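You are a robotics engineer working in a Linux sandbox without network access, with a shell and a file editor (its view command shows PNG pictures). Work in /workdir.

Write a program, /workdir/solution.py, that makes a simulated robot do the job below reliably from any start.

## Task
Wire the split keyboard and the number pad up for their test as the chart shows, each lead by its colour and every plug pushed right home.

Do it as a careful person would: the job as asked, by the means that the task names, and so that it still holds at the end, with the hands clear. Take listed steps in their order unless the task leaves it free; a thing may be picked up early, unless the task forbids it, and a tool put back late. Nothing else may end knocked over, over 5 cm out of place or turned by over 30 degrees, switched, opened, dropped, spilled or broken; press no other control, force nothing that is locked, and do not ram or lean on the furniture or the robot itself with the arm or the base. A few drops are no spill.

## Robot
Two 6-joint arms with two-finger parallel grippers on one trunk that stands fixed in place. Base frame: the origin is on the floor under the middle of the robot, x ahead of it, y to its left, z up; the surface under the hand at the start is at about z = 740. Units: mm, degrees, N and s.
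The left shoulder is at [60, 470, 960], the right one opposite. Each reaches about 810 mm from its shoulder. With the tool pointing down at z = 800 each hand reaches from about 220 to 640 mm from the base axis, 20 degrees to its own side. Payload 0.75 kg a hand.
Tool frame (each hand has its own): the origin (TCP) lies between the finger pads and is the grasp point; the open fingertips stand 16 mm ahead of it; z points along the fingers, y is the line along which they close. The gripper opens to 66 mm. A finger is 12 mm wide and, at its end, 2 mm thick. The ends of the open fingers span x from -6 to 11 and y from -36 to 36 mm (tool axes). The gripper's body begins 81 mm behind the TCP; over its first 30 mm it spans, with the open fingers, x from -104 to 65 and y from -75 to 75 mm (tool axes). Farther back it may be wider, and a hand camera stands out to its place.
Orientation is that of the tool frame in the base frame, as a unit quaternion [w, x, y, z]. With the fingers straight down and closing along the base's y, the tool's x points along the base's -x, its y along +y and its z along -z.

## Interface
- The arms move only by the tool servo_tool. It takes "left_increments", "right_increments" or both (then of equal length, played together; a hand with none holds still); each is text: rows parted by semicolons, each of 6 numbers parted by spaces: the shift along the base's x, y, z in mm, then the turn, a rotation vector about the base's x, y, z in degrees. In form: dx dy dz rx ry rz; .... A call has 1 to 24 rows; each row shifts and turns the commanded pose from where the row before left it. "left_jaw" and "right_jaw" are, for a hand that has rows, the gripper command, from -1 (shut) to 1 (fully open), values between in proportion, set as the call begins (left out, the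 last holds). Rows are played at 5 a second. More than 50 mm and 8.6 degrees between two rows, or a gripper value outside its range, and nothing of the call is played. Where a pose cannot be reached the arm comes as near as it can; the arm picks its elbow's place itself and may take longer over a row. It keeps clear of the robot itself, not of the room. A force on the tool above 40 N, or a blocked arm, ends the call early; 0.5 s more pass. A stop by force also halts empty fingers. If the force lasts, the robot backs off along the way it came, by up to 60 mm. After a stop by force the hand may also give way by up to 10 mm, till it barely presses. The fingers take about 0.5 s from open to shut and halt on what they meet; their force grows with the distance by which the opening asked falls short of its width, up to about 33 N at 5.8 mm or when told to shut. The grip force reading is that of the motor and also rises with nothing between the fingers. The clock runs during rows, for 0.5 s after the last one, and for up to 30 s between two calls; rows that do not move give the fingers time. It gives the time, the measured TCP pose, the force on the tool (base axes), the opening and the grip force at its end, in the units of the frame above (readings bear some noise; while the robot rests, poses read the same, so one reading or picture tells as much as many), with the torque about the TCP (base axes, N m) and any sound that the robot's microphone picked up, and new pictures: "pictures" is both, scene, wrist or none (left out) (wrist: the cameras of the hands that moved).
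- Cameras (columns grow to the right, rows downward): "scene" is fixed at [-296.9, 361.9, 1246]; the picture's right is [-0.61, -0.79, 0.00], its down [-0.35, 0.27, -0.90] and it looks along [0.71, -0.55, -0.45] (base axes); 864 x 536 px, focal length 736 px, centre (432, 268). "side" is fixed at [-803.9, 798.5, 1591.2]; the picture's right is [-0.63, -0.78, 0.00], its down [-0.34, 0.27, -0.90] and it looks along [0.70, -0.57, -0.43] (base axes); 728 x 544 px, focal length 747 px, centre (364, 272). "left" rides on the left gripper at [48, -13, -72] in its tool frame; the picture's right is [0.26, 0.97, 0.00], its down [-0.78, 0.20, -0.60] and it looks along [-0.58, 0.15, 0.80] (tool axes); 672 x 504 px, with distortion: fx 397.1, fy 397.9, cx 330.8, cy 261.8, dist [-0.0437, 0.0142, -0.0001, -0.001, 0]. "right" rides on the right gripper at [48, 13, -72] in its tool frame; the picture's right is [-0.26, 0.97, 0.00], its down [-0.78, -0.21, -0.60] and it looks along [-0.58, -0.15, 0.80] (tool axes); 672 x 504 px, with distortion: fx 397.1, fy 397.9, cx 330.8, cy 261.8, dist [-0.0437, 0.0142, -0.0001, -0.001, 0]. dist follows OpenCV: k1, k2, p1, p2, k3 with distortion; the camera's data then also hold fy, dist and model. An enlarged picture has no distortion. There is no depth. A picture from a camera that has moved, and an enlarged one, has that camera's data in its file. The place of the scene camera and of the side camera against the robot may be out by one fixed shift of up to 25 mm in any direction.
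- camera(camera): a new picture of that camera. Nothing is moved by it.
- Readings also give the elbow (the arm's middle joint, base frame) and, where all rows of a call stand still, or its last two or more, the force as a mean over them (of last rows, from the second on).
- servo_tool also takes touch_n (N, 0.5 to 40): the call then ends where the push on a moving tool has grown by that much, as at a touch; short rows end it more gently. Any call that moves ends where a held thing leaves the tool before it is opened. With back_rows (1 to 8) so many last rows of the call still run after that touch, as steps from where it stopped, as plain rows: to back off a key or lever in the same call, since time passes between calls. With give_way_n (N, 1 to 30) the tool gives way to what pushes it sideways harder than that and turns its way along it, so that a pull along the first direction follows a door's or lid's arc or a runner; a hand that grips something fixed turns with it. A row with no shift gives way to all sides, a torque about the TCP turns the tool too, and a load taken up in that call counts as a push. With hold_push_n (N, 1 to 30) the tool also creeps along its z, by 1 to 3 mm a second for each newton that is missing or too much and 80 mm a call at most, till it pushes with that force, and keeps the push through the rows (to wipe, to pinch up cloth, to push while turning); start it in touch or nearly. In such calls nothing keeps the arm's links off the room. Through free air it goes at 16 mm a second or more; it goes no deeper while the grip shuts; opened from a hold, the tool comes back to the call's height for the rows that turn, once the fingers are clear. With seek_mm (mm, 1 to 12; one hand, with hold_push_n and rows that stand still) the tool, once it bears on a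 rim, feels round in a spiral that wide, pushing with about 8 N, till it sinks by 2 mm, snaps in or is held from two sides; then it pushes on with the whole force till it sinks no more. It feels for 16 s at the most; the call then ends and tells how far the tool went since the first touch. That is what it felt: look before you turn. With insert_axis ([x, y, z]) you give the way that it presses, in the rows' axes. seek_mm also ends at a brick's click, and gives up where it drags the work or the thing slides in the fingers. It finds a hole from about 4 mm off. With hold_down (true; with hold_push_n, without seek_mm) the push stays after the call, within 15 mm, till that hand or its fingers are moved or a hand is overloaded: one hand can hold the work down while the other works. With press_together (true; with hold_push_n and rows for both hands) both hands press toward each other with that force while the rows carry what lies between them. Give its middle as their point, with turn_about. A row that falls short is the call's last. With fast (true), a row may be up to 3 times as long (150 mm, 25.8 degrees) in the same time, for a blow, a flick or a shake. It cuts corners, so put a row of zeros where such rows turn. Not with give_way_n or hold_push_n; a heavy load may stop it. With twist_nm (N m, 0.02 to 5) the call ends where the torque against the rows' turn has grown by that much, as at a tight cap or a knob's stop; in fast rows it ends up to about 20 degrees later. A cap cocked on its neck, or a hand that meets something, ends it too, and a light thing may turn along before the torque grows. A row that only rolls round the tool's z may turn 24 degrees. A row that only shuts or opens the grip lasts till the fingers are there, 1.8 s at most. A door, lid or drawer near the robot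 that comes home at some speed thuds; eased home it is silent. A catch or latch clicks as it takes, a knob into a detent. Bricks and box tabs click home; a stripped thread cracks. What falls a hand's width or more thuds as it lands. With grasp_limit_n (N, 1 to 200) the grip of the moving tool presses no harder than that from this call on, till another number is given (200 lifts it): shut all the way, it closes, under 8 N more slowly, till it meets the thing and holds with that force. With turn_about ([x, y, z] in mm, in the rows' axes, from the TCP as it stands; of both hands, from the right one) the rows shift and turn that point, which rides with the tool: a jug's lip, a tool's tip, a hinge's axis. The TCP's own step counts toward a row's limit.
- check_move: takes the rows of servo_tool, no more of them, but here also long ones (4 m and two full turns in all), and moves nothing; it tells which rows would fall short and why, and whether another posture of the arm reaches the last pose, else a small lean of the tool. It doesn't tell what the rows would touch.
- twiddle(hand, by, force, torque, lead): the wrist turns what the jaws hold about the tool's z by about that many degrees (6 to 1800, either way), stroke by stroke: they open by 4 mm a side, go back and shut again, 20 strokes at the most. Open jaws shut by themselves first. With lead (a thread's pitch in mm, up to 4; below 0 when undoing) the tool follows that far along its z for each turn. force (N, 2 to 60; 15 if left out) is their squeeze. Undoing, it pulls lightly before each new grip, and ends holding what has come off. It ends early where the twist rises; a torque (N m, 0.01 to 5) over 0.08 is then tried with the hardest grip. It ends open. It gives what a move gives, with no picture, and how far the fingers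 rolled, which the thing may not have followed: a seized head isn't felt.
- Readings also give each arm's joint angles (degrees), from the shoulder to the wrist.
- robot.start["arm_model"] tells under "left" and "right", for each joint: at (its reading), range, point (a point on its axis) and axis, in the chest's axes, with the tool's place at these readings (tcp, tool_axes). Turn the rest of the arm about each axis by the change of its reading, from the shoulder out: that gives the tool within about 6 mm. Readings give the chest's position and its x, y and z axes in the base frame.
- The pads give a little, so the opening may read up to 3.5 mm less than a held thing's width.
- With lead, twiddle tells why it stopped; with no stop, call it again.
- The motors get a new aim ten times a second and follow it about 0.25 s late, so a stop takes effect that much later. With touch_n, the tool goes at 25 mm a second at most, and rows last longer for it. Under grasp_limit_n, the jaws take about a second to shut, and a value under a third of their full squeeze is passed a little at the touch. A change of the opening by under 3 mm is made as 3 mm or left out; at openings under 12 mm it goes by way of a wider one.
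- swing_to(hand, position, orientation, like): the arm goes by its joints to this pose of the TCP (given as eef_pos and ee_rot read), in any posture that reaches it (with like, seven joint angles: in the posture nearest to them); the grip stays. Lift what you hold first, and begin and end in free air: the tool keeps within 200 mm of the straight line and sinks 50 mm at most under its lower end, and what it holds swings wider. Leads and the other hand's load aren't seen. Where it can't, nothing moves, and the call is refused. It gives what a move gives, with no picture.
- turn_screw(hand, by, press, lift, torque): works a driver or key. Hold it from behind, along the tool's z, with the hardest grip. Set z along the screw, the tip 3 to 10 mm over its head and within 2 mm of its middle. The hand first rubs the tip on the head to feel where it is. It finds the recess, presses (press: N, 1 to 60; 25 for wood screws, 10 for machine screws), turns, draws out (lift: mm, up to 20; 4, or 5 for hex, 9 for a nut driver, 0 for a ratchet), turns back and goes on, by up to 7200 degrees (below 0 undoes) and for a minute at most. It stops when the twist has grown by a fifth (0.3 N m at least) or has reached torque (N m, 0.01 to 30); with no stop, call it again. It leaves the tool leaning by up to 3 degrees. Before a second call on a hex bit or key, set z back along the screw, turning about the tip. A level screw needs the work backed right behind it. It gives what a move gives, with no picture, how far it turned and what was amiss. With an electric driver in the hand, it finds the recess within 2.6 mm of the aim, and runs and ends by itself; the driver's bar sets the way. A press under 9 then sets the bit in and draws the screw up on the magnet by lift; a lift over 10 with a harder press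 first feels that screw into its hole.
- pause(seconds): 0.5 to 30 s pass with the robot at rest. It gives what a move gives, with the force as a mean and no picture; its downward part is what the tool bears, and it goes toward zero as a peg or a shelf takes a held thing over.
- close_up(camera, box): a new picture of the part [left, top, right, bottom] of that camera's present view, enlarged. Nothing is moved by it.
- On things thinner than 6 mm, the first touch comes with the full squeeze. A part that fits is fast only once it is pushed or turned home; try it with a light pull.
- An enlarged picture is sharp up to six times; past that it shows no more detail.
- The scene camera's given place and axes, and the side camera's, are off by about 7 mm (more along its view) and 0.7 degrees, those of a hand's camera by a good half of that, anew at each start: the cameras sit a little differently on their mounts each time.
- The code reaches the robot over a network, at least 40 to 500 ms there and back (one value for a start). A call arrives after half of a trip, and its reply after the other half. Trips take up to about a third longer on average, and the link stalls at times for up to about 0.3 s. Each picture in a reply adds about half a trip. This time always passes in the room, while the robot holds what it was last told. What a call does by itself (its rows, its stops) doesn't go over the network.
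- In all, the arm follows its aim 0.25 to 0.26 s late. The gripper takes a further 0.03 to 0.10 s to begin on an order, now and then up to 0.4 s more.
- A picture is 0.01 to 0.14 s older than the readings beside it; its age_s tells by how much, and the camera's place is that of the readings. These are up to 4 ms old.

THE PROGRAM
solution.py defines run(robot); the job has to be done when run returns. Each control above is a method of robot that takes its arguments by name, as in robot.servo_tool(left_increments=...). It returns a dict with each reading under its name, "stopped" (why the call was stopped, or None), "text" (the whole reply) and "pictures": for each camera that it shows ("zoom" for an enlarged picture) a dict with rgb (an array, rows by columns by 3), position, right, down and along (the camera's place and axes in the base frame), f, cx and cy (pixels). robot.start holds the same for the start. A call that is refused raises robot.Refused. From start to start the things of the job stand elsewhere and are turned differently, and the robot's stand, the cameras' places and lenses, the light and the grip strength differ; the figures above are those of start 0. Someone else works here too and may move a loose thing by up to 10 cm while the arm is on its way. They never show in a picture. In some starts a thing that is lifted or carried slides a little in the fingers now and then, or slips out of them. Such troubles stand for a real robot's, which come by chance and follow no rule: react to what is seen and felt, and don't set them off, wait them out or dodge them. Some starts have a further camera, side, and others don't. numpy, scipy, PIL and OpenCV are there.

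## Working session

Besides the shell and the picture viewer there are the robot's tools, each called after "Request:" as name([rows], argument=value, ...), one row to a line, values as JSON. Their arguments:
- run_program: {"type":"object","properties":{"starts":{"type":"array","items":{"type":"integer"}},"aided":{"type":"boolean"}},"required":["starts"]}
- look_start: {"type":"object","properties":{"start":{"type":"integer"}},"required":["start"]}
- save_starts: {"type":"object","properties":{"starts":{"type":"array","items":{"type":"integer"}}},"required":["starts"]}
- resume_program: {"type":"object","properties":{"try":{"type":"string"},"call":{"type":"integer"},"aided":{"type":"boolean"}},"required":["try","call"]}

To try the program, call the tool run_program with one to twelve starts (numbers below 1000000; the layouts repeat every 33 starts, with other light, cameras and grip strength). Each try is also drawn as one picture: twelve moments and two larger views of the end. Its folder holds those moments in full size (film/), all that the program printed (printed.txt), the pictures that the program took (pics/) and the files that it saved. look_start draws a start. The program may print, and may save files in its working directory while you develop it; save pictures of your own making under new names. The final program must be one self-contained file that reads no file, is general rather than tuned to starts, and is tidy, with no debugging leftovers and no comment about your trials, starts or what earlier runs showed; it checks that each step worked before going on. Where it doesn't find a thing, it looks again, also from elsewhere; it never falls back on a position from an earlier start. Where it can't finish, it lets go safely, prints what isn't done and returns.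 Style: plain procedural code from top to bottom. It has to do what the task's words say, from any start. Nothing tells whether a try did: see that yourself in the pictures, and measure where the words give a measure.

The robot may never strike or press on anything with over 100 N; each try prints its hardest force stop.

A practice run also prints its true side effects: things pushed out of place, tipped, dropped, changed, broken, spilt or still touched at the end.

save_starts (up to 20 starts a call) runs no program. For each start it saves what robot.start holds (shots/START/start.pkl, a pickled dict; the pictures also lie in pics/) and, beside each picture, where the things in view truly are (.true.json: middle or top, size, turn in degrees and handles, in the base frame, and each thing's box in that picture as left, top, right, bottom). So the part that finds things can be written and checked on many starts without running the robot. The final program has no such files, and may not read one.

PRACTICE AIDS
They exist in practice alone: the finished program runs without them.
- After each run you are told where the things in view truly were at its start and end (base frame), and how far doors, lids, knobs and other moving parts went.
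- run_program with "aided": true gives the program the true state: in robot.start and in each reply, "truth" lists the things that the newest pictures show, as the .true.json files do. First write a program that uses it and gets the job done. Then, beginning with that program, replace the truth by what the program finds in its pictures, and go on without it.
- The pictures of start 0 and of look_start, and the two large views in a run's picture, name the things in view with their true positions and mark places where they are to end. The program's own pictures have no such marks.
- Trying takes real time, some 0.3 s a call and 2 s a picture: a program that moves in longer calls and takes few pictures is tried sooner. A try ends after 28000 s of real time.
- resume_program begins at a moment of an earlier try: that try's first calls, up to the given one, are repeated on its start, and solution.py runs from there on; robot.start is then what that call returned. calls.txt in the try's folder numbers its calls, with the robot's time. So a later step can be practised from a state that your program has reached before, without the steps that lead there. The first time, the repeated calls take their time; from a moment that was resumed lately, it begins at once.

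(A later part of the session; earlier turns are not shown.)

```bash
cd /workdir; cat dev/table.py
```

```text
from devices import *  # DEV

# ---------------------------------------------------------------- finding the plugs on the table

STANDS = list(itertools.product((-10, -24, 0), (460, 300, 120, -60, -240)))  # for overviews: the hand's tilt, its y from the tester's
# Trials in fitting a plug, the likeliest first: how it stands, its roll, the doubt of that and the doubt of its height.
FLAT_TRIALS = (('', 0, 3, 10), ('', -35, 15, 10), ('', 35, 15, 10), (ON_EDGE, 0, 15, 10))
ROUND_TRIALS = (('', 0, 3, 10), ('', 0, 3, 0.5))


def bench(job):
    """The corners of the table before the devices."""
    return job['places']['tester'][:2] + BENCH


def middle_of(pose):
    return place(pose, MIDDLE)


def row_line(job, y):
    """How far ahead the devices' faces stand at this place along the row."""
    return np.min([np.where(abs(y - middle) < 76, x, job['places']['tester'][0]) for x, middle, _ in job['places'].values()], 0)


def is_low(job, y):
    """Whether the keyboards on their tray stand at this place along the row, or else the taller boxes."""
    return y > job['places']['tester'][1] + 115


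def filled_at(job):
    """Where along the row plugs are in."""
    return np.array([mouth_of(socket)[1, 3] for socket in job['sockets'] if socket['filled']])


def mate_of(job, socket):
    return next(other for other in job['sockets'] if other['colour'] == socket['colour'] and other is not socket)


def spots_near(job, view, socket, point, radius):
    """Where plugs of a socket's colour seem to lie within a radius of a point: (score, pose), the best first."""
    low, high = np.clip(point[:2] + np.outer((-1, 1), (1, 1)) * (radius + 60), *(bench(job) + [(-50, 0), (70, 50)]))
    spots = spot_plugs(view, socket['kind'], socket['colour'], np.int32(low), np.int32(high))
    return [(score, pose) for score, pose in spots if norm(middle_of(pose)[:2] - point[:2]) < radius]


def best_fit(view, colour, kinds, guesses):
    """The plug that the view bears out best, of these kinds and near one of these poses, or None."""
    fits = []
    for kind, guess in itertools.product(sorted(kinds), guesses):
        for rank, (stance, roll, roll_doubt, height_doubt) in enumerate(FLAT_TRIALS if 'usb' in kind else ROUND_TRIALS):
            start = guess @ frame(turn([np.radians(roll - roll_of(guess)), 0, 0]))
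            pose, quality = fit_plug(view, kind + stance, colour, start, np.r_[10, 10, height_doubt, np.radians([roll_doubt, 3, 10])])
            if colour == 'black':  # its rim shines, so it looks smaller and farther than it is; a shadow has no bright pin
                pose = moved(pose, 0.026 * (not rank) * (view['pose'][:3, 3] - middle_of(pose)))
                pin, body = sample(view['grey'], pixels(view, place(pose, np.linspace([(2, 0, 0), (-4, 0, 0)], [(8, 0, 0), (-20, 0, 0)], 9)))).mean(0)
                quality *= np.interp((pin + 10) / (body + 10), (1.1, 1.5), (0.5, 1))
            if abs(middle_of(pose)[2] - TABLE - 11) < 22 and abs(roll_of(pose)) < 47:
                fits.append((quality - 0.08 * bool(rank), {'colour': colour, 'kind': kind + stance, 'pose': pose}))
    quality, plug = max(fits, key=lambda fit: fit[0], default=(0, None))
    if plug: jot(view, 'plug', quality=quality, **plug)  # DEV
    if plug: say('   fit', colour, plug['kind'], middle_of(plug['pose']), heading(plug['pose']), 'roll', roll_of(plug['pose']), quality, sorted([round(float(f[0]), 2) for f in fits])[::-1][1:5])  # DEV
    return plug if quality > 0.48 else None


def poses_near(pose, unsure):
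    """A plug's pose both ways round and, if it is unsure, also shifted and turned a little."""
    steps = [(0, 0, 0)] + list(itertools.product((-9, 0, 9), (-3.5, 3.5), (-8, 8))) * int(unsure)
    return [pose @ frame(turn([0, 0, np.radians(yaw + about)]), MIDDLE + (along, across, 0)) @ frame(origin=-MIDDLE)
            for along, across, yaw in steps for about in (0, 180)]


def over(job, point, side):
    """Takes a hand, if it can the one of this side, to where its camera looks down on a point of the table. Gives its arm, or None."""
    x, y = np.clip(point[:2], bench(job)[0] + (0, 100), (row_line(job, point[1]) - 45, np.inf))
    poses = [backed(hand_pose((max(x, 225), y, 885), yaw, tilt), back, 0)
             for tilt, back in ((-15, 5), (0, 15), (15, 45), (30, 90)) for yaw in (0, 45, -45)]
    if not can_reach(job['arms'][side], poses[3]):
        side = 'left' if y > 0 else 'right'
    for pose in poses:
        if can_reach(job['arms'][side], pose):
            fly(take_arm(job, side), pose, OPEN)
            return job['arms'][side]
    return None


def look_down_on(job, socket, point, radius):
    """Looks from above for a socket's plug near a point. Gives the plug, with the clutter around it, or None."""
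    arm, mate = over(job, point, socket['side']), mate_of(job, socket)
    if arm is None:
        return None
    view = look(arm)
    spots = spots_near(job, view, socket, point, radius)
    say('down on', socket['colour'], point, radius, [(round(float(s), 2), np.int32(middle_of(p)[:2] - point[:2])) for s, p in spots])  # DEV
    for score, guess in spots[:3]:
        middle = middle_of(guess)
        if mate['filled'] and norm(middle[:2] - mouth_of(mate)[:2, 3]) < 75 and abs((heading(guess) + 90) % 180 - 90) < 20:
            continue
        if not mate['filled'] and mate['plug'] and norm(middle - middle_of(mate['plug']['pose'])) < 45:
            continue
        if norm(middle[:2] - point[:2]) > 55:
            socket['hints'].append((1 + score, middle, 50))
            continue
        near, kinds = look(arm, middle, 2.5), {socket['kind'], socket['kind'] if mate['filled'] else mate['kind']}
        plug = best_fit(near, socket['colour'], kinds, poses_near(guess, score < 0.6))
        if plug and plug['kind'].startswith(socket['kind']):
            return {**plug, 'clutter': clutter_around(plug, [near, view]), 'cover': cover_on(near, plug['kind'], plug['pose'])}
    return None


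def overview(job, sockets, tilt, y):
    """Looks at a part of the table from high up, and notes for these sockets where their plugs may lie."""
    centre = job['places']['tester'] + (-200, y, 0)
    arm = take_arm(job, 'left' if centre[1] > 0 else 'right')
    fly(arm, hand_pose((max(centre[0], 230), centre[1], 1000), 0, tilt), OPEN)
    view = look(arm)
    for socket in sockets:
        outward = np.sign(mouth_of(socket)[1, 3] - mouth_of(mate_of(job, socket))[1, 3])
        for score, pose in spots_near(job, view, socket, centre + (80, 0, 0), 260)[:4]:
            beyond = outward * (pose[1, 3] - mouth_of(socket)[1, 3])
            socket['hints'].append((score + np.clip(beyond + 90, -200, 0) / 400, middle_of(pose), 55))
            jot(view, 'points', points=[middle_of(pose)])  # DEV
    say('overview', tilt, y, [[(round(float(h[0]), 2), *np.int32(h[1][:2])) for h in s['hints']] for s in sockets][:1])  # DEV


def find_plug(job, socket):
    """Looks for a socket's free plug: where it was last seen, and then all over the table. Gives the plug, or None."""
    last, socket['plug'] = socket['plug'], None
    expected = (last['pose'] if last else mouth_of(socket))[1, 3] - job['places']['tester'][1]
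    stands = sorted(STANDS, key=lambda stand: abs(stand[1] - expected) + 8 * abs(stand[0] + 10))
    hints, tried = socket['hints'], []
    if last:
        hints.append((2, middle_of(last['pose']), 130))
    while not socket['plug'] and len(tried) < 12 and (hints or stands):
        hints.sort(key=lambda hint: hint[0])
        if stands and (not hints or hints[-1][0] < 0.3 + 0.02 * len(stands)):
            overview(job, [socket], *stands.pop(0))
            continue
        _, point, radius = hints.pop()
        if all(norm(point - other) > 25 for other in tried):
            tried.append(point)
            socket['plug'] = look_down_on(job, socket, point, radius)
    hints.clear()
    return socket['plug']


# ---------------------------------------------------------------- taking plugs up and laying them down
# A grip: how far behind its shoulder a plug is held, the hand's tilt, its lean to the side, whether it is turned
# about, and the room between the plug and each open finger.

HOLD = 17.0  # how far behind its shoulder a plug is best held


def clutter_points(plug):
    return place(level_frame(plug['pose']), np.c_[plug['clutter'], np.zeros(len(plug['clutter']))])


def make_grip(plug, behind, tilt, lean=0, turned=0):
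    """A grip whose open fingers keep inside the clutter around the plug; 'squeeze' tells how tight that is."""
    width = BODIES[plug['kind']][0] if behind < BODY + 5 else CORD + 1
    along, across = plug['clutter'].T
    gaps = [sign * across[(abs(along + behind) < 7) & (sign * across > width / 2 + 3 * (behind > BODY))] - width / 2 for sign in (1, -1)]
    gaps = np.array([np.sort(np.r_[each, np.full(9, 99)])[8] for each in gaps])
    left, right = np.clip(gaps - 2, 3, 6.5 if abs(lean) < 20 else 4)
    return {'behind': behind, 'tilt': tilt, 'lean': lean, 'turned': turned, 'width': width,
            'opening': width + left + right, 'aside': (left - right) / 2,
            'squeeze': np.clip(9 - gaps, 0, 6).sum() + 16 * is_covered(plug['cover'], behind)}


def backed(hand, back, up):
    """The hand drawn back and up, square to the line along which its fingers close."""
    ahead = np.cross(hand[:3, 1], (0, 0, 1))
    return moved(hand, (up * np.cross(ahead, hand[:3, 1]) - back * ahead) / norm(ahead))


def grasp_pose(kind, pose, grip):
    """The hand's pose for a grip on a plug that lies at this pose, with the open fingertips just down on the table."""
    askew = np.degrees(np.arcsin(pose[2, :2])) * (1, 'usb' in kind)  # its cord may hold it tipped or rolled
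    pitch, roll = np.clip(askew, (-18, -24), (18, 24)) * (abs(askew) > 6) * (grip['behind'] < BODY) * np.cos(np.radians(grip['turned']))
    hand = hand_pose((0, 0, 0), heading(pose) + grip['turned'], grip['tilt'] + pitch, grip['lean'] + roll)
    hand = moved(hand, place(level_frame(pose), (-grip['behind'], grip['aside'], 0)) - place(hand, PINCH))
    lowest = place(hand, np.vstack(both_fingers(FINGER[:4], grip['opening'])))[:, 2].min()
    return backed(hand, 0, middle_of(pose)[2] - BODIES[kind][1] / 2 - abs(askew[1]) / 12 - lowest)


def can_take(job, side, kind, pose, grip):
    """Whether a hand can come down on a plug with this grip, clear of the table, the devices and the plugs that are in."""
    hand = grasp_pose(kind, pose, grip)
    x, y, z = place(hand, np.vstack(both_fingers(FINGER, grip['opening']) + [GRIPPER, CAMERA])).T
    room = row_line(job, y) - x - 5
    room -= 42 * ((abs(y[:, None] - filled_at(job)) < 24).any(1) & (z > TABLE + 15))
    capsule = place(inverse(hand), job['places']['microphone'] + CAPSULE)
    return (room[z < TABLE + np.where(is_low(job, y), 62, 88)].min() > 0 and place(hand, GRIPPER)[:, 2].min() > TABLE + 15
            and not (abs(capsule - (-20, 0, -160)) < (95, 85, 95)).all(1).any()
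            and all(can_reach(job['arms'][side], backed(hand, *way)) for way in ((0, 0), (15, 32), (0, 70))))


def look_close(job, arm, socket, hand):
    """Looks at a socket's plug from a pose of the hand just over it and fits it anew. Tells whether it still lies there."""
    plug = socket['plug']
    fly(arm, hand, 45)
    view = look(arm, middle_of(plug['pose']), 1.6)
    guesses = [moved(plug['pose'], middle_of(pose) - middle_of(plug['pose']))
               for _, pose in spots_near(job, view, socket, middle_of(plug['pose']), 35)[:2]]
    for farther in (0, -0.06, 0.06):
        seen = best_fit(view, plug['colour'], {socket['kind']},
                        [moved(pose, farther * (middle_of(pose) - view['pose'][:3, 3])) for pose in guesses + [plug['pose']]])
        if seen:
            plug.update(seen)
            return True
    return False


def let_go(arm, width):
    """Eases the push off, opens the fingers just enough and takes them away upward."""
    hand = arm['pose']
    go(arm, hand, free=False)
    play(arm, [arm['aim']] * 2, width + 12)
    go(arm, backed(hand, 2, 20), backed(hand, 20, 75), stride=20)


def holds(arm, plug):
    return -4.5 < arm['width'] - plug['grip']['width'] < (0.5 if plug['grip']['behind'] < BODY else 1.5)


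def note_drawn(job, socket, y):
    """Notes that a socket's plug was drawn this far to the left, and where that has taken the lead's other plug."""
    socket['draw'], other = None, mate_of(job, socket)['plug']
    if other:
        other['pose'][1, 3] = max(other['pose'][1, 3], y - LEADS[socket['colour']])


def draw_along(job, arm, socket):
    """Draws a lead to the left by its held plug, so that its other plug passes under the leads that are in."""
    hand = arm['pose']
    x = np.clip(hand[0, 3], 270, row_line(job, hand[1, 3]) - 85)
    poses = [frame(hand[:3, :3], (x, y, hand[2, 3])) for y in np.arange(socket['draw'] - 7, hand[1, 3], -15)]
    go(arm, next((pose for pose in poses if can_reach(arm, pose)), hand), stride=20)
    say('DRAW', hand[:3, 3], arm['pose'][:3, 3], socket['draw'])  # DEV
    note_drawn(job, socket, arm['pose'][1, 3])


def pick_up(job, side, socket, grip):
    """Takes a socket's plug off the table and lifts it. Tells whether it is in the fingers."""
    arm, plug = take_arm(job, side), socket['plug']
    say('PICK', side, {k: round(float(v), 1) for k, v in grip.items()})  # DEV
    plug['grip'], kind, roll = grip, plug['kind'], roll_of(plug['pose'])
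    hand = grasp_pose(kind, plug['pose'], grip)
    if not look_close(job, arm, socket, backed(hand, 15 - max(0, grip['behind'] - 25) * np.cos(np.radians(grip['turned'])), 32)):
        return False
    if plug['kind'] != kind or (abs(roll_of(plug['pose']) - roll) > 12 and not can_take(job, side, kind, plug['pose'], grip)):
        return False
    hand = grasp_pose(kind, plug['pose'], grip)
    if not settle(arm, backed(hand, 0, 17), 1.5, 2, opening=grip['opening']):
        return False
    go(arm, backed(hand, 0, -3.5), stride=3.5, free=False)
    say('down', six(arm['pose'], hand))  # DEV
    go(arm, moved(arm['pose'], (0, 0, 0.4)), free=False)
    play(arm, [arm['aim']] * 4, 0)
    plug['held'] = inverse(arm['pose']) @ plug['pose']
    say('gripped', arm['width'], holds(arm, plug), six(plug['held'], frame(DOWN)) * [-1, 1, -1, 1, 1, 1])  # DEV
    if not holds(arm, plug):
        let_go(arm, grip['opening'] - 10)
        return False
    along, across = plug['clutter'].T
    beside = (along > 5 - grip['behind']) & (along < PINS[kind][0]) & (abs(across) < BODIES[kind][0] / 2 + 4)
    if min(np.sum(beside & (across > 0)), np.sum(beside & (across < 0))) > 12 or is_covered(plug['cover']):  # it lies under a lead
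        back = np.r_[-along[beside], plug['cover']].max() + PINS[kind][0]
        hand = moved(hand, plug['pose'][:3, 0] * (-back, -back, 0) + (0, 0, 2))
        say('BACK OUT')  # DEV
        go(arm, hand, stride=10, free=False)
    go(arm, backed(hand, 0, CARRY - hand[2, 3] if grip['behind'] < BODY else 35), stride=20)
    return holds(arm, plug)


def put_down(arm, plug, pose, lean=0):
    """Lays the held plug on the table, placed and turned as the pose is."""
    hand = grasp_pose(plug['kind'], pose, {**plug['grip'], 'lean': lean, 'aside': 0, 'opening': plug['grip']['width']})
    go(arm, moved(hand, (0, 0, arm['pose'][2, 3] - hand[2, 3])), moved(hand, (0, 0, 16)), stride=25)
    for height in (9, 4, -1, -6, -11, -16):
        if go(arm, moved(hand, (0, 0, height)), stride=3, free=False)['stopped'] or arm['pose'][2, 3] > hand[2, 3] + height + 2.5:
            break
    say('put', height, arm['pose'][:3, 3] - hand[:3, 3])  # DEV
    go(arm, moved(arm['pose'], (0, 0, 1.5 + abs(lean) / 10)), free=False)
    let_go(arm, plug['grip']['width'])
    plug['pose'] = pose


def laid(x, y, z, yaw):
    return frame(turn([0, 0, np.radians(yaw)]), (x, y, z)) @ frame(origin=-MIDDLE)


def free_places(job, socket):
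    """Places on the table where the hand that serves a socket could take its plug, the best first."""
    plug, mate, (low, high) = socket['plug'], mate_of(job, socket), bench(job)
    clutter, filled = clutter_points(plug)[::4], filled_at(job)
    grip = make_grip({**plug, 'clutter': np.zeros((0, 2)), 'cover': np.zeros(0)}, HOLD, socket['tilt'])
    old, goal, ranked = middle_of(plug['pose']), mouth_of(socket)[:3, 3] - (120, 0, 0), []
    limits = (90, 45, 20) if plug['kind'] == socket['kind'] else (0,)  # to its heading; straight ahead, the hand has most room to lean
    for x, y, most in itertools.product(np.arange(280, high[0] - 50, 15), np.arange(low[1] + 120, high[1] - 50, 20), limits):
        new = laid(x, y, old[2], np.clip(heading(plug['pose']), -most, most))
        way, around = middle_of(new) - old, place(inverse(new), clutter)
        crowd = np.sum((abs(around[:, 0] + 12) < 32) & (abs(around[:, 1]) < 24))
        crossings = np.sum((filled - y) * (filled - goal[1]) < 0) * (x > high[0] - 170)
        taut = mate['filled'] and norm(place(new, (-60, 0, 0)) - mouth_of(mate)[:3, 3] + (60, 0, 0)) > LEADS[plug['colour']] - 100
        buckled = way @ plug['pose'][:3, 0] < -80 and new[:3, 0] @ plug['pose'][:3, 0] > 0.6
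        cost = norm(way) + 0.6 * norm(middle_of(new) - goal) + 20 * np.sqrt(crowd) + (90 - most) / 2 + 150 * (crossings + taut + buckled)
        if norm(way) > 25:
            ranked.append((cost + (15 + 15 * socket['moves']) * job['chance'].random(), new))
    socket['moves'] += 1
    ranked.sort(key=lambda entry: entry[0])
    for swings, count in (((-25, 25, 0), 90), ((0,), 600)):  # its cord may swing a plug round when it is let go
        for _, new in ranked[:count]:
            away = np.sign(new[1, 3] - job['arms'][socket['side']]['pivots'][0, 1])
            if all(can_take(job, socket['side'], plug['kind'], moved(new, shift) @ frame(turn([0, 0, np.radians(swing)])), grip)
                   for swing in swings for shift in ((-15, 0, 0), (15, 30 * away, 0))):
                yield new


def far_places(job, socket):
    """Places for a socket's plug so far to the left that its lead is drawn through, the best first."""
    old, high = middle_of(socket['plug']['pose']), bench(job)[1]
    others = [middle_of(other['plug']['pose']) for other in job['sockets'] if other['plug'] and other is not socket and not other['filled']]
    spots = [np.array((x, min(socket['draw'], high[1] - 50), old[2])) for x in np.arange(280, high[0] - 70, 15)]
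    spots.sort(key=lambda spot: abs(spot[0] - old[0]) - 3 * min([80] + [norm(spot - other) for other in others]))
    return [laid(*spot, yaw) for yaw in (90, 60) for spot in spots]


def move_plug(job, socket, places, missed):
    """Lays a socket's plug on the first of these places that a hand can take it to. Tells whether any hand got at it.

    A flat plug that stands on edge is rolled over on the way: the hand takes its cord leaning one way and lays it down leaning the other.
    """
    plug, ways = socket['plug'], []
    sense = socket['sense'] * (plug['kind'] != socket['kind'])
    leans = (0, 15, -15, 30, -30) if sense else (0, 8, -8, 15, -15)
    for behind, tilt, lean, turned in itertools.product((HOLD, 9, 24, 39, 47), (20, 5, 30, -10), leans, (0, 180)):
        grip, roll = make_grip(plug, behind, tilt, lean, turned), -sense if turned else sense
        cost = grip['squeeze'] + abs(lean) / 3 + abs(tilt - 20 * (not sense)) / 20 + turned / 60 + abs(behind - HOLD) / 10
        cost += sum(8 * (abs(behind - other) < 10) for other in missed) + len(missed) * job['chance'].random()
        cost += 0.6 * roll * lean * (behind > BODY)
        ways += [(cost + (side != socket['side']), side, grip, 43 * roll) for side in PARK]
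    ways = (way[1:] for way in sorted(ways, key=lambda way: way[0]) if can_take(job, way[1], plug['kind'], plug['pose'], way[2]))
    ways = list(itertools.islice(ways, 16))
    for new in itertools.islice(places, 60 if ways else 0):
        for side, grip, lean in ways:
            if can_take(job, side, plug['kind'], new, {**grip, 'lean': lean}):
                say('MOVE to', six(new), lean)  # DEV
                if pick_up(job, side, socket, grip):
                    put_down(job['arms'][side], plug, new, lean)
                    socket['sense'] *= -1 if sense else 1  # if its cord stands it up again, the other way is the right one
                    missed.clear()
                else:
                    missed.append(grip['behind'])
                return True
    return False


def sweep_spot(job, plug, swept):
    """How far behind a plug to sweep its cord: the nearest place not yet tried where the fingers can get at it."""
    def cost(behind):
        x, y, _ = place(plug['pose'], (-behind, 0, 0))
        return behind + 200 * max(x > row_line(job, y) - 3, np.any(abs(y - filled_at(job)) < 32)) + 70 * swept.count(behind)

    swept.append(min((34, 48, 62, 90, 120, 150, 180), key=cost))
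    return swept[-1]


def sweep(job, socket, behind):
    """Sweeps a plug that no hand can take toward the middle of the table, with the shut fingertips set down beside its cord.

    Tells whether a hand could reach there.
    """
    plug, spot = socket['plug'], place(socket['plug']['pose'], (-behind, 0, 0))
    room = row_line(job, spot[1]) - spot[0]
    way, corner, tilts, length = (-1, HEEL, (40, 32, 25), 70 - room) if room < spot[0] - 230 else (1, TOE, (-15, -25, -32), 280 - spot[0])
    others = clutter_points(plug) - middle_of(plug['pose'])
    free = np.sort(np.r_[way * others[(abs(others[:, 1]) < 22) & (way * others[:, 0] > 12), 0], np.full(9, 200)])[8] - 20
    length = max(np.clip(free, length - 24, length), 25)

    def hand_at(tilt):
        hand, (x, y, z) = hand_pose((0, 0, 0), 0, tilt), place(plug['pose'], (-behind, 0, -BODIES[plug['kind']][1] / 2))
        return moved(hand, (min(x - way * (2 + behind / 7), row_line(job, y) + 6 * is_low(job, y)), y, z) - place(hand, corner))

    options = [(side, tilt) for tilt in tilts for side in (('left', 'right') if spot[1] > 0 else ('right', 'left'))]
    options = [(side, tilt) for reach in (length + 7, 0) for side, tilt in options
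               if all(can_reach(job['arms'][side], moved(hand_at(tilt), (shift * way, 0, 0))) for shift in (-8, reach))]
    if not options:
        return False
    side, tilt = options[0]
    say('SWEEP', side, tilt, way, 'behind', behind, 'room', room, 'length', length)  # DEV
    arm = take_arm(job, side)
    look_close(job, arm, socket, moved(hand_at(tilt), middle_of(plug['pose']) - spot + (min(0, 45 * way), 0, 45)))
    hand = hand_at(tilt)
    slant = max(0, tilt - 19) * is_low(job, spot[1])  # along their edges, the fingers can slide in under a keyboard that overhangs
    above = moved(hand, (-17 * np.tan(np.radians(slant)), 0, 17))
    go(arm, moved(above, (40 * way, arm['pose'][1, 3] - above[1, 3], 35)), moved(above, (40 * way, 0, 35)), opening=0)
    settle(arm, moved(above, (16 * way, 0, 3)), 1.5, 2)
    go(arm, above, stride=3.5, free=False)
    hand[0, 3] += way * max(0, way * (arm['pose'][0, 3] - above[0, 3]) - 2)
    go(arm, moved(hand, (0, 0, -1)), stride=3.5, free=False)
    say('set down', arm['pose'][:3, 3] - hand_at(tilt)[:3, 3])  # DEV
    hand[2, 3], far = arm['pose'][2, 3] + 0.5, way * (length + 0.4 * max(0, behind - 50))
    go(arm, moved(hand, (far + 4 * way, 0, 0)), stride=10, free=False)
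    go(arm, moved(hand, (far, 0, 15)), moved(hand, (far, 0, 90)))
    plug['pose'] = moved(plug['pose'], (way * length * 34 / behind, 0, 0))
    return True


def shift_plug(job, socket, places, missed, swept):
    """Moves a socket's plug to one of these places, or else sweeps it to where it can be taken. Tells whether it was moved."""
    if len(missed) < 4 and move_plug(job, socket, places, missed):
        return not missed
    for _ in range(7):
        if sweep(job, socket, sweep_spot(job, socket['plug'], swept)):
            break
    missed.clear()
    return False


def draw_lead(job, socket):
    """Draws a lead through by laying this socket's plug down far to the left; carried straight back, it would twist the lead."""
    missed, swept = [], []
    for _ in range(6):
        if not find_plug(job, socket):
            break
        if shift_plug(job, socket, far_places(job, socket), missed, swept):
            note_drawn(job, socket, socket['plug']['pose'][1, 3])
            break
    socket['draw'] = None
```

```bash
cd /workdir; cat dev/motion.py
```

```text
from fingers import *  # DEV

# ---------------------------------------------------------------- moving the arms

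DOWN = np.diag([-1.0, 1.0, -1.0])
JOINTS = [0, 1, 3, 4, 5, 6]  # which of the seven angles that are read belong to joints that move
SLACK = np.radians([0.5, 1.3, 0.9, 0.45, 0.35, 0.35])  # how far a joint's aim can swing before friction lets it follow
STIFFNESS = np.array([80, 250, 225, 55, 110, 35]) * 1000.0  # N mm a radian
WEIGHT = np.array([0, 0, 8.5])  # the joints sag as under this load on the tool
MISREAD = np.radians([0.7, 0.5, 0.7, 3, 2, 3])  # how far a joint may truly stand from its reading
DRIFT = np.r_[14, 14, 24, np.radians([3.5] * 3)]  # the most by which the aim that the robot holds may differ from the one counted
REACH = 603.0  # how far the wrist can go from the shoulder
LEANT_BACK = np.radians(-32)  # the shoulder's angle beyond which the upper arm comes too near to the stand
OPEN = 66.0
GRIPPER = np.array(list(itertools.product((-104, 57), (-75, 75), (-81, -111))))  # the corners of its body, in the tool frame
CAMERA = np.array([(68, -30, -62), (68, 30, -62)])


def hand_pose(position, yaw=0.0, tilt=0.0, lean=0.0):
    """Fingers down, tilted forward, leant to the side and then turned about the vertical (degrees)."""
    yaw, tilt, lean = np.radians([yaw, tilt, lean])
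    return frame(turn([0, 0, yaw]) @ turn([lean, 0, 0]) @ turn([0, -tilt, 0]) @ DOWN, position)


def read_pose(reply, side):
    return frame(Rotation.from_quat(np.roll(reply[side + '_ee_rot'], -1)).as_matrix(), reply[side + '_eef_pos'])


def make_arm(robot, side):
    model, chest = robot.start['arm_model'][side], np.array(robot.start['chest position'])
    axes = np.array(model['axis'])[JOINTS]
    pose = read_pose(robot.start, side)
    mount = inverse(pose) @ make_view(robot.start['pictures'][side])['pose']
    arm = {'robot': robot, 'side': side, 'axes': axes / norm(axes, axis=1)[:, None],
           'pivots': np.array(model['point'])[JOINTS] + chest, 'rest': np.radians(model['at'])[JOINTS],
           'limits': np.radians(model['range'])[JOINTS].T,
           'tool': frame(Rotation.from_matrix(np.array(model['tool_axes']).T).as_matrix(), model['tcp'] + chest),
           'aim': pose, 'drift': np.zeros(6), 'slack': SLACK, 'offsets': np.zeros(6), 'edges': [], 'snapped': False, 'wall': -np.inf,
           'stated mount': mount, 'mount': mount, 'view': make_view(robot.start['pictures'][side])}
    note(arm, robot.start)
    return arm


def note(arm, reply):
    """Takes over the readings of a reply. 'read' and 'aim' are poses as the robot counts them; 'pose' and 'joints' are corrected."""
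    side = arm['side']
    arm['read'], arm['width'] = read_pose(reply, side), reply[side + '_width']
    arm['force'] = np.array(reply.get(side + '_mean force', reply[side + '_force']))  # DEV
    arm['joints'] = joints_for(arm, arm['read'], np.radians(reply[side + '_joint angles'])[JOINTS])[0] + arm['offsets']
    arm['pose'] = pose_for(arm, arm['joints'])[0]


def pose_for(arm, joints):
    """The tool's pose at these joint angles, and how it moves with each of them."""
    pose, axes, pivots = np.eye(4), [], []
    for axis, pivot, swing in zip(arm['axes'], arm['pivots'], turn(arm['axes'] * (joints - arm['rest'])[:, None])):
        axes.append(pose[:3, :3] @ axis)
        pivots.append(place(pose, pivot))
        pose = pose @ frame(swing, pivot - swing @ pivot)
    pose = pose @ arm['tool']
    return pose, np.vstack([np.cross(axes, pose[:3, 3] - pivots).T, np.transpose(axes)])


def difference(start, end):
    """The shift and the turn from one pose to another, in the base's axes."""
    return np.r_[end[:3, 3] - start[:3, 3], turn_vector(end[:3, :3] @ start[:3, :3].T)]


def joints_for(arm, pose, joints):
    """The joint angles for a pose that lie nearest to the given ones, and whether they reach it."""
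    scale = np.array([1, 1, 1, 200, 200, 200.0])
    for _ in range(50):
        now, slope = pose_for(arm, joints)
        miss, slope = difference(now, pose) * scale, slope * scale[:, None]
        if norm(miss) < 0.002:
            break
        damping = np.eye(6) * (1 + 10 * norm(miss))
        joints = np.clip(joints + np.linalg.solve(slope.T @ slope + damping, slope.T @ miss), *arm['limits'])
    return joints, norm(miss) < 0.1


def wrist_room(joints):
    """The angle by which the wrist could bend back before it comes too near to straight, where it would spin round."""
    return joints[4] * np.cos(joints[3]) + 9 * (joints[4] * np.sin(joints[3])) ** 2 - np.radians(8)


def bent(arm, pose, joints):
    """The pose, drawn in as far as the elbow needs and tilted back as far as the wrist needs, and its joint angles nearest to these."""
    out = place(pose @ inverse(arm['tool']), arm['pivots'][4]) - arm['pivots'][1]
    pose = moved(pose, min(0, np.sqrt(REACH ** 2 - out[2] ** 2) / norm(out[:2]) - 1) * out * (1, 1, 0))
    for _ in range(5):
        found = joints_for(arm, pose, joints)[0]
        if wrist_room(found) > -0.01:
            break
        pose = frame(turn(-0.7 * wrist_room(found) * pose_for(arm, found)[1][3:, 2]) @ pose[:3, :3], pose[:3, 3])
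    return pose, found


def posture(arm, pose):
    """The joint angles for a pose, or None if a joint has no room there or the gripper would meet the stand or the wall."""
    x, y, _ = place(pose, GRIPPER).min(0)
    if x < (180 if pose[2, 3] < 800 else 150) or y < arm['wall'] + 5 or abs(heading(pose)) > 160:
        return None
    out, sense = pose[:3, 3] - arm['pivots'][0], arm['axes'][0, 2]
    swing = np.degrees(np.arctan2(out[1], out[0])) * sense
    joints, reached = joints_for(arm, pose, np.radians([swing, 30, 90, 0, 55, swing - sense * heading(pose)]))
    room = np.minimum(joints - arm['limits'][0], arm['limits'][1] - joints).min()
    return joints if reached and room > np.radians(4) and joints[4] > 0 and joints[1] > LEANT_BACK else None


def can_reach(arm, pose):
    joints = posture(arm, pose)
    return joints is not None and wrist_room(joints) > np.radians(2)


def route(start, end, stride):
    """Evenly spaced poses up to end; the hand turns about the vertical by way of straight ahead."""
    yaws = np.radians([heading(start), heading(end)])
    first, last = (turn([0, 0, -yaw]) @ pose[:3, :3] for yaw, pose in zip(yaws, (start, end)))
    rest, shift = turn_vector(last @ first.T), end[:3, 3] - start[:3, 3]
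    count = int(max(norm(shift) / stride, np.degrees(abs(yaws[1] - yaws[0]) + norm(rest)) / 8)) + 1
    return [frame(turn([0, 0, np.interp(share, (0, 1), yaws)]) @ turn(share * rest) @ first, start[:3, 3] + share * shift)
            for share in np.arange(1, count + 1) / count]


def play(arm, poses, opening=None, **options):
    """Plays the poses as rows. Gives the reply of the last call."""
    side = arm['side']
    if opening is not None:
        options[side + '_jaw'] = float(np.clip(2 * opening / OPEN - 1, -1, 1))
    for first in range(0, len(poses), 24):
        part = [arm['aim']] + poses[first:first + 24]
        rows = [difference(a, b) * [1, 1, 1, *np.degrees([1, 1, 1])] for a, b in zip(part, part[1:])]
        options[side + '_increments'] = '; '.join(' '.join('%.4f' % value for value in row) for row in rows)
        reply = arm['robot'].servo_tool(**options)
        note(arm, reply)
        halted = reply['stopped'] or 'out of reach' in reply['text']
        arm['aim'] = arm['read'] if halted else part[-1]
        arm['snapped'] |= 'snap' in reply['text']
        trace_move(arm, reply, options, len(rows))  # DEV
        if halted:
            reply['stopped'] = halted
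            break
    return reply


def drifted(pose, drift):
    """A pose shifted along the base's axes and turned about its own."""
    return frame(pose[:3, :3] @ turn(drift[3:]), pose[:3, 3] + drift[:3])


def aim_for(arm, joints, change, push=(0, 0, 0)):
    """What to command so that the soft joints, coming by this change, rest at these angles and give this push."""
    sag = (WEIGHT + push) @ pose_for(arm, joints)[1][:3] / STIFFNESS
    way = np.clip(change / np.radians(0.08), -1, 1)
    return drifted(pose_for(arm, joints - arm['offsets'] + sag + way * arm['slack'] / 2)[0], arm['drift'])


def learn_lag(arm, travel, change):
    """Learns from where the joints have come to rest, after this travel with this last change, how they lag behind their aim."""
    slope = pose_for(arm, arm['joints'])[1]
    aim = joints_for(arm, drifted(arm['aim'], -arm['drift']), arm['joints'])[0] + arm['offsets']
    lag = aim - arm['joints'] - WEIGHT @ slope[:3] / STIFFNESS
    way = np.where(abs(change) > np.radians(0.3), change, travel)
    followed = np.minimum(abs(travel), abs(way)) > np.radians(0.12)
    way = np.sign(np.where(followed, way, lag))
    error = (lag - way * arm['slack'] / 2) * (followed | (abs(lag) > arm['slack'] / 2))
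    far = np.interp(np.degrees(abs(travel).max()), (3, 20), (0, 1))
    drift = arm['drift'] + np.r_[slope[:3] @ error, slope[3:] @ error @ arm['pose'][:3, :3]] * (0.4 + 0.6 * far)
    arm['drift'] = np.clip(drift, -DRIFT, DRIFT)
    arm['slack'] = np.clip(arm['slack'] + error * way * 0.5 * (1 - far), 0.6 * SLACK, 2.5 * SLACK)


def go(arm, *targets, opening=None, stride=45, push=(0, 0, 0), free=True):
    """Moves through the targets; in free air it learns from how the joints lag. Gives the reply."""
    poses, before, joints, start = [arm['aim']], arm['joints'], arm['joints'], arm['pose']
    for target in targets:
        path = joints
        for pose in route(start, target, 100):
            coming, joints = joints, bent(arm, pose, joints)[1]
        change, start = joints - coming, target
        for pose in route(poses[-1], aim_for(arm, joints, change, push), stride):
            pose, path = bent(arm, pose, path)
            poses += route(poses[-1], pose, 49)
    reply = play(arm, poses[1:] + poses[-1:], opening)
    if free and not reply['stopped']:
        learn_lag(arm, arm['joints'] - before, change)
    trace_go(arm, before, joints, change, push, free, reply)  # DEV
    return reply


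def settle(arm, target, within, tries=3, point=(0, 0, 0), **options):
    """Goes to the target and corrects till a point of the tool lies within so much along each axis. Tells whether the way was free."""
    for _ in range(tries):
        if go(arm, target, **options)['stopped']:
            return False
        miss = place(arm['pose'], point) - place(target, point)
        if (abs(miss) < within).all():
            break
    return norm(miss) < 9


def look(arm, point=None, zoom=1.0):
    """A picture of the hand's camera; with a point, enlarged around that."""
    side = arm['side']
    if point is None:
        view = make_view(arm['robot'].camera(camera=side)['pictures'][side])
    else:
        size = np.array(arm['view']['grey'].shape[::-1])
        spot = pixels({**arm['view'], 'pose': arm['pose'] @ arm['mount']}, point)
        corner = np.clip(spot - size / zoom / 2, 0, size - size / zoom)
        box = [int(value) for value in np.r_[corner, corner + size / zoom]]
        view = make_view(arm['robot'].close_up(camera=side, box=box)['pictures']['zoom'])
    view['hand'] = view['pose'] @ inverse(arm['read'] @ arm['stated mount']) @ arm['pose']
    view['pose'] = view['hand'] @ arm['mount']
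    view = hiding(view, [place(view['hand'], finger) for finger in both_fingers(FINGER, arm['width'])], 0.4)
    trace_view(arm, view)  # DEV
    return view


def fit_offsets(arm):
    """How far the joints stand from their readings, by the edges seen so far: most run along the base's axes."""
    offsets = np.zeros(6)
    for width in np.radians([5, 3, 2, 1.2, 0.8, 0.5, 0.5, 0.4]):
        rows = [np.c_[np.eye(6), offsets] / MISREAD[:, None]]
        for joints, normals, lengths in arm['edges']:
            pose, slope = pose_for(arm, joints + offsets)
            normals = normals @ pose[:3, :3].T
            axes = np.eye(3)[abs(normals).argmin(1)]
            misses = (normals * axes).sum(1)
            weights = np.sqrt(lengths / 100) / np.radians(1) / (1 + (misses / width) ** 2)
            rows.append(np.c_[np.cross(normals, axes) @ slope[3:], misses] * weights[:, None])
        rows = np.vstack(rows)
        offsets = offsets - np.linalg.lstsq(rows[:, :6], rows[:, 6], rcond=None)[0]
    return offsets


def look_square(arm, far):
    """A picture of the hand's camera, whose straight edges up to x = far are first used to correct the joints' readings."""
    view, joints = look(arm), arm['joints'] - arm['offsets']
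    normals, lengths = straight_edges(view, far)
    arm['edges'].append((joints, normals @ view['hand'][:3, :3], lengths))
    arm['offsets'] = fit_offsets(arm)
    arm['joints'] = joints + arm['offsets']
    arm['pose'] = pose_for(arm, arm['joints'])[0]
    view.update(hand=arm['pose'], pose=arm['pose'] @ arm['mount'])
    say('offsets', arm['side'], np.degrees(arm['offsets']))  # DEV
    trace_view(arm, view)  # DEV
    return view
```

```bash
cd /workdir; cat dev/devices.py; cat dev/hooks.py
```

```text
from motion import *  # DEV

# ---------------------------------------------------------------- the devices

ROW = {'right half': (-8, 452, 0), 'left half': (0, 305, 0), 'number pad': (-8, 178, 0),
       'tester': (0, 0, 0), 'microphone': (0, -167, 0), 'supply': (0, -270, 0)}  # roughly where the faces stand, from the tester's
BENCH = np.array([(-250, -420), (0, 580)])  # the corners of the table before the devices, likewise; a wall stands along its right end
SOCKET_HEIGHT = 780.0
CAPSULE = np.array([(30, 0, 55), (30, 0, 70), (30, 0, 85)])  # the part of the microphone that stands out above the row, from its face
PARK = {'left': (280, 330, 1000), 'right': (280, -470, 1000)}
CARRY = 825.0  # a height of the hand at which it clears the leads and the plugs that are in


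def fly(arm, target, opening=None):
    """Takes the empty hand to a pose in free air, over all that lies between."""
    start = arm['pose']
    level = max(900.0, min(start[2, 3], target[2, 3]))
    near = norm(start[:2, 3] - target[:2, 3]) < 110 and abs(heading(start) - heading(target)) < 30
    over = [moved(pose, (0, max(0, arm['wall'] + 140 - pose[1, 3]), max(0, level - pose[2, 3]))) for pose in (start, target)]
    return go(arm, *[pose for pose, end in zip(over, (start, target)) if not near and norm(pose - end) > 5], target, opening=opening)


def take_arm(job, side):
    """Gives the arm of this side, with the other one out of its way."""
    other = job['arms']['right' if side == 'left' else 'left']
    if norm(other['pose'][:3, 3] - PARK[other['side']]) > 30:
        fly(other, hand_pose(PARK[other['side']]))
    return job['arms'][side]


def calibrate(arm):
    """Finds where the camera sits on the hand, from the fingertips in the mean of some pictures of the table."""
    pictures = []
    for step in range(6):
        x, y, z = PARK[arm['side']]
        fly(arm, hand_pose((x + 20 * step, y - np.sign(y) * 50 * step, z - 20), 0, -15), OPEN)
        pictures.append(look(arm)['soft'])
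        if step > 0:
            mount, quality = fit_mount({**arm['view'], 'soft': np.mean(pictures, 0), 'pose': arm['stated mount']}, arm['width'])
            say('mount', arm['side'], six(mount, arm['stated mount']), quality)  # DEV
            if quality > 0.93 - 0.06 * step:
                arm['mount'] = mount
                return


def viewpoint(point, tilt):
    """The hand's pose for a look at a point of a face, such that the fingers hide only what is above it."""
    return hand_pose(point + (-30 - tilt, 0, 110 - tilt), 0, tilt)


def serving(job, point, leans=(0,)):
    """The arm, tilt and lean for work on a point near the faces: an arm that is stretched out, or a straight wrist, is hard to steer."""
    def merit(choice):
        side, tilt, lean = choice
        poses = (hand_pose(point + (-45, 0, 10), 0, tilt + 9, lean), hand_pose(point + (-20, 0, 10), 0, tilt, lean), viewpoint(point, tilt))
        postures = [posture(job['arms'][side], pose) for pose in poses]
        if any(joints is None for joints in postures):
            return -200 - tilt - abs(lean) - abs(point[1] - PARK[side][1])
        bend, room = np.degrees([min(joints[2] for joints in postures), wrist_room(postures[0])])
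        return min(bend, 70) + min(room, 3) - 0.4 * tilt - 0.2 * abs(lean) + 8 * (side == 'left')

    return max(itertools.product(PARK, (20, 25, 30), leans), key=merit)


def find_row(job):
    """Finds the tester, and from it roughly where the other devices stand. Tells whether it was found."""
    arm = take_arm(job, 'right')
    for x, y in itertools.product((280, 350, 220), (-260, -330, -190)):
        fly(arm, hand_pose((x, y, 920), 0, 10), OPEN)
        face, quality = seek_face(look(arm), face_marks('tester'), frame(origin=(x + 200, y, SOCKET_HEIGHT)), (110, 70, 40))
        say('tester', six(face), quality)  # DEV
        job['places'] = {'tester': arm['pose'][:3, 3] - place(inverse(face), arm['pose'][:3, 3])}
        if quality > 0.5 and find_face(job, arm, 'tester', 0, 20):
            job['places'] = {device: job['places']['tester'] + shift for device, shift in ROW.items()}
            arm['wall'] = job['places']['tester'][1] + BENCH[0][1]
            return True
    return False


def find_face(job, arm, device, across, tilt):
    """Looks at a device from before a point of its face. Gives the view from there and the face's pose, or None."""
    marks = face_marks(device)
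    for back, spread in (((0, 0, 0), (35, 35, 25)), ((-70, 0, 40), (90, 110, 40)), ((-40, 50, 20), (80, 80, 30))):
        for _ in range(3):
            guess = frame(origin=job['places'][device])
            fly(arm, viewpoint(place(guess, on_face(across, 0)) + back, tilt), OPEN)
            view = look_square(arm, guess[0, 3] + 100)
            face, quality = seek_face(view, marks, guess, spread)
            say('survey', device, six(face), quality)  # DEV
            jot(view, 'face', pose=face, centres=[m['centre'] for m in marks])  # DEV
            if quality < 0.55:
                break
            job['places'][device] = face[:3, 3]
            if not any(back) and norm(face[:3, 3] - guess[:3, 3]) < 22:
                return view, face
            back, spread = (0, 0, 0), (20, 20, 20)
    return None


def push_to_rail(job, device):
    """Slides a keyboard back against the rail of its tray, which is to take the push on its plugs."""
    side, tilt, _ = serving(job, job['places'][device])
    arm, tilt = take_arm(job, side), max(tilt, 25)
    if find_face(job, arm, device, 0, tilt) is None:
        return
    hand, force = hand_pose((0, 0, 0), 0, tilt), 7
    hand = moved(hand, job['places'][device] + (0, 0, 3) - place(hand, TOE))
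    go(arm, moved(hand, (-25, 0, 10)), moved(hand, (-12, 0, 0)), opening=44)
    go(arm, hand, stride=6, free=False)
    slid = arm['pose'][0, 3] - hand[0, 3]
    for _ in range(20):
        lift = (force > 15) * force / 4  # its front feet may hang over the edge of the tray
        stopped = go(arm, moved(hand, (slid + 2, 0, 0)), stride=6, push=(force, 0, lift), free=False)['stopped']
        last, slid = slid, arm['pose'][0, 3] - hand[0, 3]
        say('rail', force, arm['pose'][:3, 3] - hand[:3, 3])  # DEV
        force = force + 4 if slid < last + 2 else min(force, 11)
        if stopped or force > (23 if job['places'][device][0] + slid < job['places']['tester'][0] - 8 else 15):
            break
    say('pushed', device, slid, arm['pose'][:3, 3] - hand[:3, 3])  # DEV
    job['places'][device] = job['places'][device] + (slid, 0, 0)
    go(arm, moved(hand, (slid - 12, 0, 0)), moved(hand, (slid - 50, 0, 70)))


def mouth_of(socket):
    return socket['face'] @ frame(origin=on_face(socket['across'], 0))


def shows_mouth(socket, found):
    return any(norm(mark['centre'] - on_face(socket['across'], 0)) < 1 for mark, _ in found)


def survey(job, socket):
    """Looks at a socket with the empty hand that is to serve it, and notes its pose and the look of the face around it."""
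    device, marks = socket['device'], face_marks(socket['device'])
    leans = (0,) if 'usb' in socket['kind'] else (0, -6, 6, -12, 12, -18, 18)
    side, tilt, lean = serving(job, job['places'][device] + on_face(socket['across'], 0), leans)
    arm = take_arm(job, side)
    seen = find_face(job, arm, device, socket['across'], tilt)
    if seen is None:
        return False
    view, face = seen
    views = [look(arm, place(face, on_face(socket['across'], 0)), 2.3), view]
    face = fit_face(views, face, marks, (2, 1.5, 1), 0.55, np.r_[10, 10, 10, np.radians([0.7, 0.5, 3])], frame(origin=face[:3, 3]))[0]
    socket.update(side=side, tilt=tilt, lean=lean, face=face, patches=face_patches(views, face, marks))
    say('socket', device, socket['label'], side, tilt, lean, six(socket['face']), len(socket['patches']), ' '.join('%s%.1f' % (m[0][0], norm(m[2])) for m in D['misses']), true(device))  # DEV
    for v in views: jot(v, 'face', pose=face, centres=[m['centre'] for m in marks])  # DEV
    return True


def face_again(arm, socket):
    """Looks at a surveyed socket and fits its face anew. Gives the enlarged view and whether the mouth is seen empty, or None."""
    fly(arm, viewpoint(mouth_of(socket)[:3, 3], socket['tilt']), OPEN)
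    views, expected = [look(arm, mouth_of(socket)[:3, 3], 2.3), look(arm)], level_frame(socket['face'])
    start = vote(views[1], expected, socket['patches'], (15, 15), 3)[0]
    face, found, shown = fit_face(views, start, socket['patches'], (4, 1.5, 1), 0.7, np.r_[8, 5, 5, np.radians([0.7, 0.5, 2])], expected)
    say('again', socket['device'], socket['label'], six(face, socket['face']), len(found), shown, true(socket['device']))  # DEV
    for v in views: jot(v, 'face', pose=face, centres=[m['centre'] for m, _ in found])  # DEV
    if len(found) < max(3, 0.3 * shown):
        return None
    socket['face'] = face
    return views[0], shows_mouth(socket, found)


def gap_at(socket, view):
    """How far the plug in a socket stands out, where the line of sight to it meets the socket's height, or None if none is seen."""
    mouth, length = mouth_of(socket), PINS[socket['kind']][0]
    fits = [fit_plug(view, socket['kind'], socket['colour'], mouth @ frame(origin=(-out, 0, 0)),
                     np.r_[4, np.r_[0.3, 0.3, np.radians([0.5, 1, 1])] * (1 + 2 * out / length)])
            for out in np.arange(0, length, 3)]
    pose, quality = max(fits, key=lambda fit: fit[1] * (norm(gap(mouth, fit[0])[1:3]) < 2.5))
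    jot(view, 'plug', kind=socket['kind'], colour=socket['colour'], pose=pose, quality=quality)  # DEV
    say('gap', socket['kind'], six(pose, mouth), quality, [(round(float(q), 2), six(p, mouth)[:3].round(1)) for p, q in fits[:3]])  # DEV
    shoulder, eye = (place(inverse(mouth), each[:3, 3]) for each in (pose, view['pose']))
    return shoulder[2] * eye[0] / eye[2] - shoulder[0] if quality > 0.35 and norm(shoulder[1:]) < 2.5 else None
"""Development hooks: logging, picture keeping, checkpoints."""
import sys, os, time, pickle, cv2, numpy as np
np.set_printoptions(precision=2, suppress=True, linewidth=200)
D = {'calls': 0, 'views': 0, 'out': None, 't0': time.time(), 'truth': {}, 'moves': []}
def say(*a):
    if D['out'] is None: D['out'] = open('out.txt', 'w', buffering=1)
    print(*[('%.2f' % x if isinstance(x, (float, np.floating)) else x) for x in a], file=D['out'])
def six(T, ref=None):
    from scipy.spatial.transform import Rotation
    if ref is not None: T = np.linalg.inv(ref) @ T
    return np.r_[T[:3, 3], np.degrees(Rotation.from_matrix(T[:3, :3]).as_rotvec())]
def trace_move(arm, reply, options, rows):
    extra = [l for l in reply['text'].split('\n') if not l.startswith(('time', 'left_', 'right_', 'chest', 'left joints', 'right joints'))]
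    extra = [l[:330] for l in extra if not l.startswith('stops so far')]; opt = {k: v for k, v in options.items() if 'increments' not in k and 'jaw' not in k}
    say('    #%d %s' % (D['calls'], arm['side'][0]), rows, 'at', arm['pose'][:3, 3], 'aim', arm['aim'][:3, 3] - arm['pose'][:3, 3], 'F', np.round(arm['force']), 'w', arm['width'], opt or '', *extra, 't%.0f/%.0f' % (reply['time'], time.time() - D['t0']))
    D['moves'].append((D['calls'], arm['side'], arm['pose'], arm['aim'], arm['joints'], arm['force']))
def trace_view(arm, view):
    os.makedirs('v', exist_ok=True)
    n = view['n'] = D['calls']
    cv2.imwrite('v/%04d.png' % n, view['rgb'][:, :, ::-1].astype(np.uint8), [cv2.IMWRITE_PNG_COMPRESSION, 1])
    meta = {k: v for k, v in view.items() if k not in ('rgb', 'soft', 'grey', 'clear')}
    meta.update(side=arm['side'], width=arm['width'], joints=arm['joints'], truth=D.get('last truth'))
    pickle.dump(meta, open('v/%04d.pkl' % n, 'wb'))
def jot(view, tag, **data):
    with open('marks.pkl', 'ab') as f: pickle.dump((view.get('n'), tag, data), f)
class Spy:
    def __init__(s, robot): s.robot = robot; s.start = robot.start; s.Refused = robot.Refused
    def __getattr__(s, name):
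        if name.startswith('__'): raise AttributeError(name)
        f = getattr(s.robot, name)
        def call(**k):
            D['calls'] += 1
            r = f(**k)
            if r.get('truth'): D['last truth'] = r['truth']
            return r
        return call
    def __reduce__(s): return (int, (0,))
def checkpoint(name, state):
    pickle.dump((state, D['calls']), open('cp_%04d_%s.pkl' % (D['calls'], name.replace(' ', '_')), 'wb'))
    say('CHECKPOINT', D['calls'], name)
def restore(robot):
    """If this is a resumed try, the checkpoint whose readings match."""
    import glob
    if robot.start['time'] < 1: return None
    want = open('/workdir/tmp/resume.txt').read().split()
    start = os.getcwd().split('_start')[-1]
    path = [p for p in want if '_start%s/' % start in p][0]
    state, D['calls'] = pickle.load(open(path, 'rb'))
    for arm in state['arms'].values(): arm['robot'] = robot
    for s in state['sockets']: s.setdefault('sense', 1)
    say('RESUMED', path)
    return state
def true(name):
    t = [x for x in (D.get('last truth') or []) if all(w in x['name'] for w in name.split())]
    return 'T' + ' '.join('%s/%s/%s' % (np.round(x.get('centre', x.get('top')), 1).tolist(), x.get('yaw'), x.get('tilt', '')) for x in t[:2]) if t else ''
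def forced_roll(socket):
    path = '/workdir/tmp/roll%s.txt' % os.getcwd().split('_start')[-1]
    if not os.path.exists(path) or socket['kind'] != 'wide usb': return False
    D['rolls'] = D.get('rolls', 0) + 1
    return D['rolls'] <= int(open(path).read() or 0)
def wanted(order):
    only = open('/workdir/tmp/only.txt').read().split()
    return [s for s in order if not only or any(w in s['device'] for w in only)]

def trace_go(arm, before, joints, change, push, free, reply):
    import motion
    aim = motion.joints_for(arm, arm['aim'], arm['joints'])[0]
    with open('moves.pkl', 'ab') as f:
        pickle.dump(dict(n=D['calls'], side=arm['side'], before=before, want=joints, change=change, got=arm['joints'], aim=aim, push=push, free=free,
                         stopped=reply['stopped'], sag=arm['drift'], offsets=arm['offsets'], slack=arm['slack'], pose=arm['pose'], force=arm['force'], width=arm['width'],
                         torque=reply[arm['side'] + '_ft_torque']), f)
```

```bash
cd /workdir; grep -n -i "pop" runs/030_start*/out.txt | cut -c1-300; grep -h -o "heard[^t]*t[0-9]" runs/030_start*/out.txt | sed 's/t[0-9]$//' | sort | uniq -c | sort -rn | head; cat dev/summ.sh; cat dev/log.sh
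```

```text
runs/030_start22/out.txt:354:    #258 r 7 at [ 308.51 -355.    774.08] aim [ 5.54 -8.39 -8.1 ] F [ 2. -0.  2.] w 2.70  heard: pop t303/464
runs/030_start23/out.txt:313:    #227 r 8 at [ 322.49 -285.87  771.43] aim [ 1.88 -3.2  -4.01] F [2. 0. 3.] w 4.60  heard: pop t276/407
    122 heard: snap 
      2 heard: pop 
#!/bin/bash
for d in /workdir/runs/$1_*; do f=$d/out.txt
echo "$(basename $d): picks $(grep -c '^PICK' $f) moves $(grep -c '^MOVE' $f) sweeps $(grep -c '^SWEEP' $f) tries $(grep -c '^TRY' $f) failed $(grep -c '^TRY.*False' $f) again $(grep -c '^PUSH AGAIN' $f) badgrip $(grep -c '^gripped.*False' $f) putback $(( $(grep -c '^put' $f) - $(grep -c '^MOVE' $f) )) stops $(grep -c 'passed its limit' $f) downs $(grep -c '^down on' $f) overviews $(grep -c '^overview' $f) maxOUT $(grep '^OUT' $f | awk '$2!="None"{if(m==""||$2>m)m=$2}END{print m}') minheld $(grep '^held' $f | awk '{if(m==""||$NF<m)m=$NF}END{print m}') $(grep -c 'slid\|slipp\|left the\|dropped' $f)"
done
#!/bin/bash
# log.sh RUN_START [pattern]: the main lines of a try
f=/workdir/runs/${1/_/_start}/out.txt
grep -v '^    #' $f | grep -E "${2:-^(ORDER|PLUG|PICK|MOVE|SWEEP|DRAW|TRY|PUSH|OUT|gripped|BACK|RESULT|CHECKP)}" | sed -E 's/np\.(float64|int32)//g; s/array//g; s/, dtype=int32//g; s/  +/ /g; s/(\.[0-9])[0-9]+ /\1 /g' | tr -d "'" | sed -E 's/behind: |tilt: |lean: |turned: |width: |opening: |aside: |squeeze: //g' | cut -c1-${3:-150}
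```

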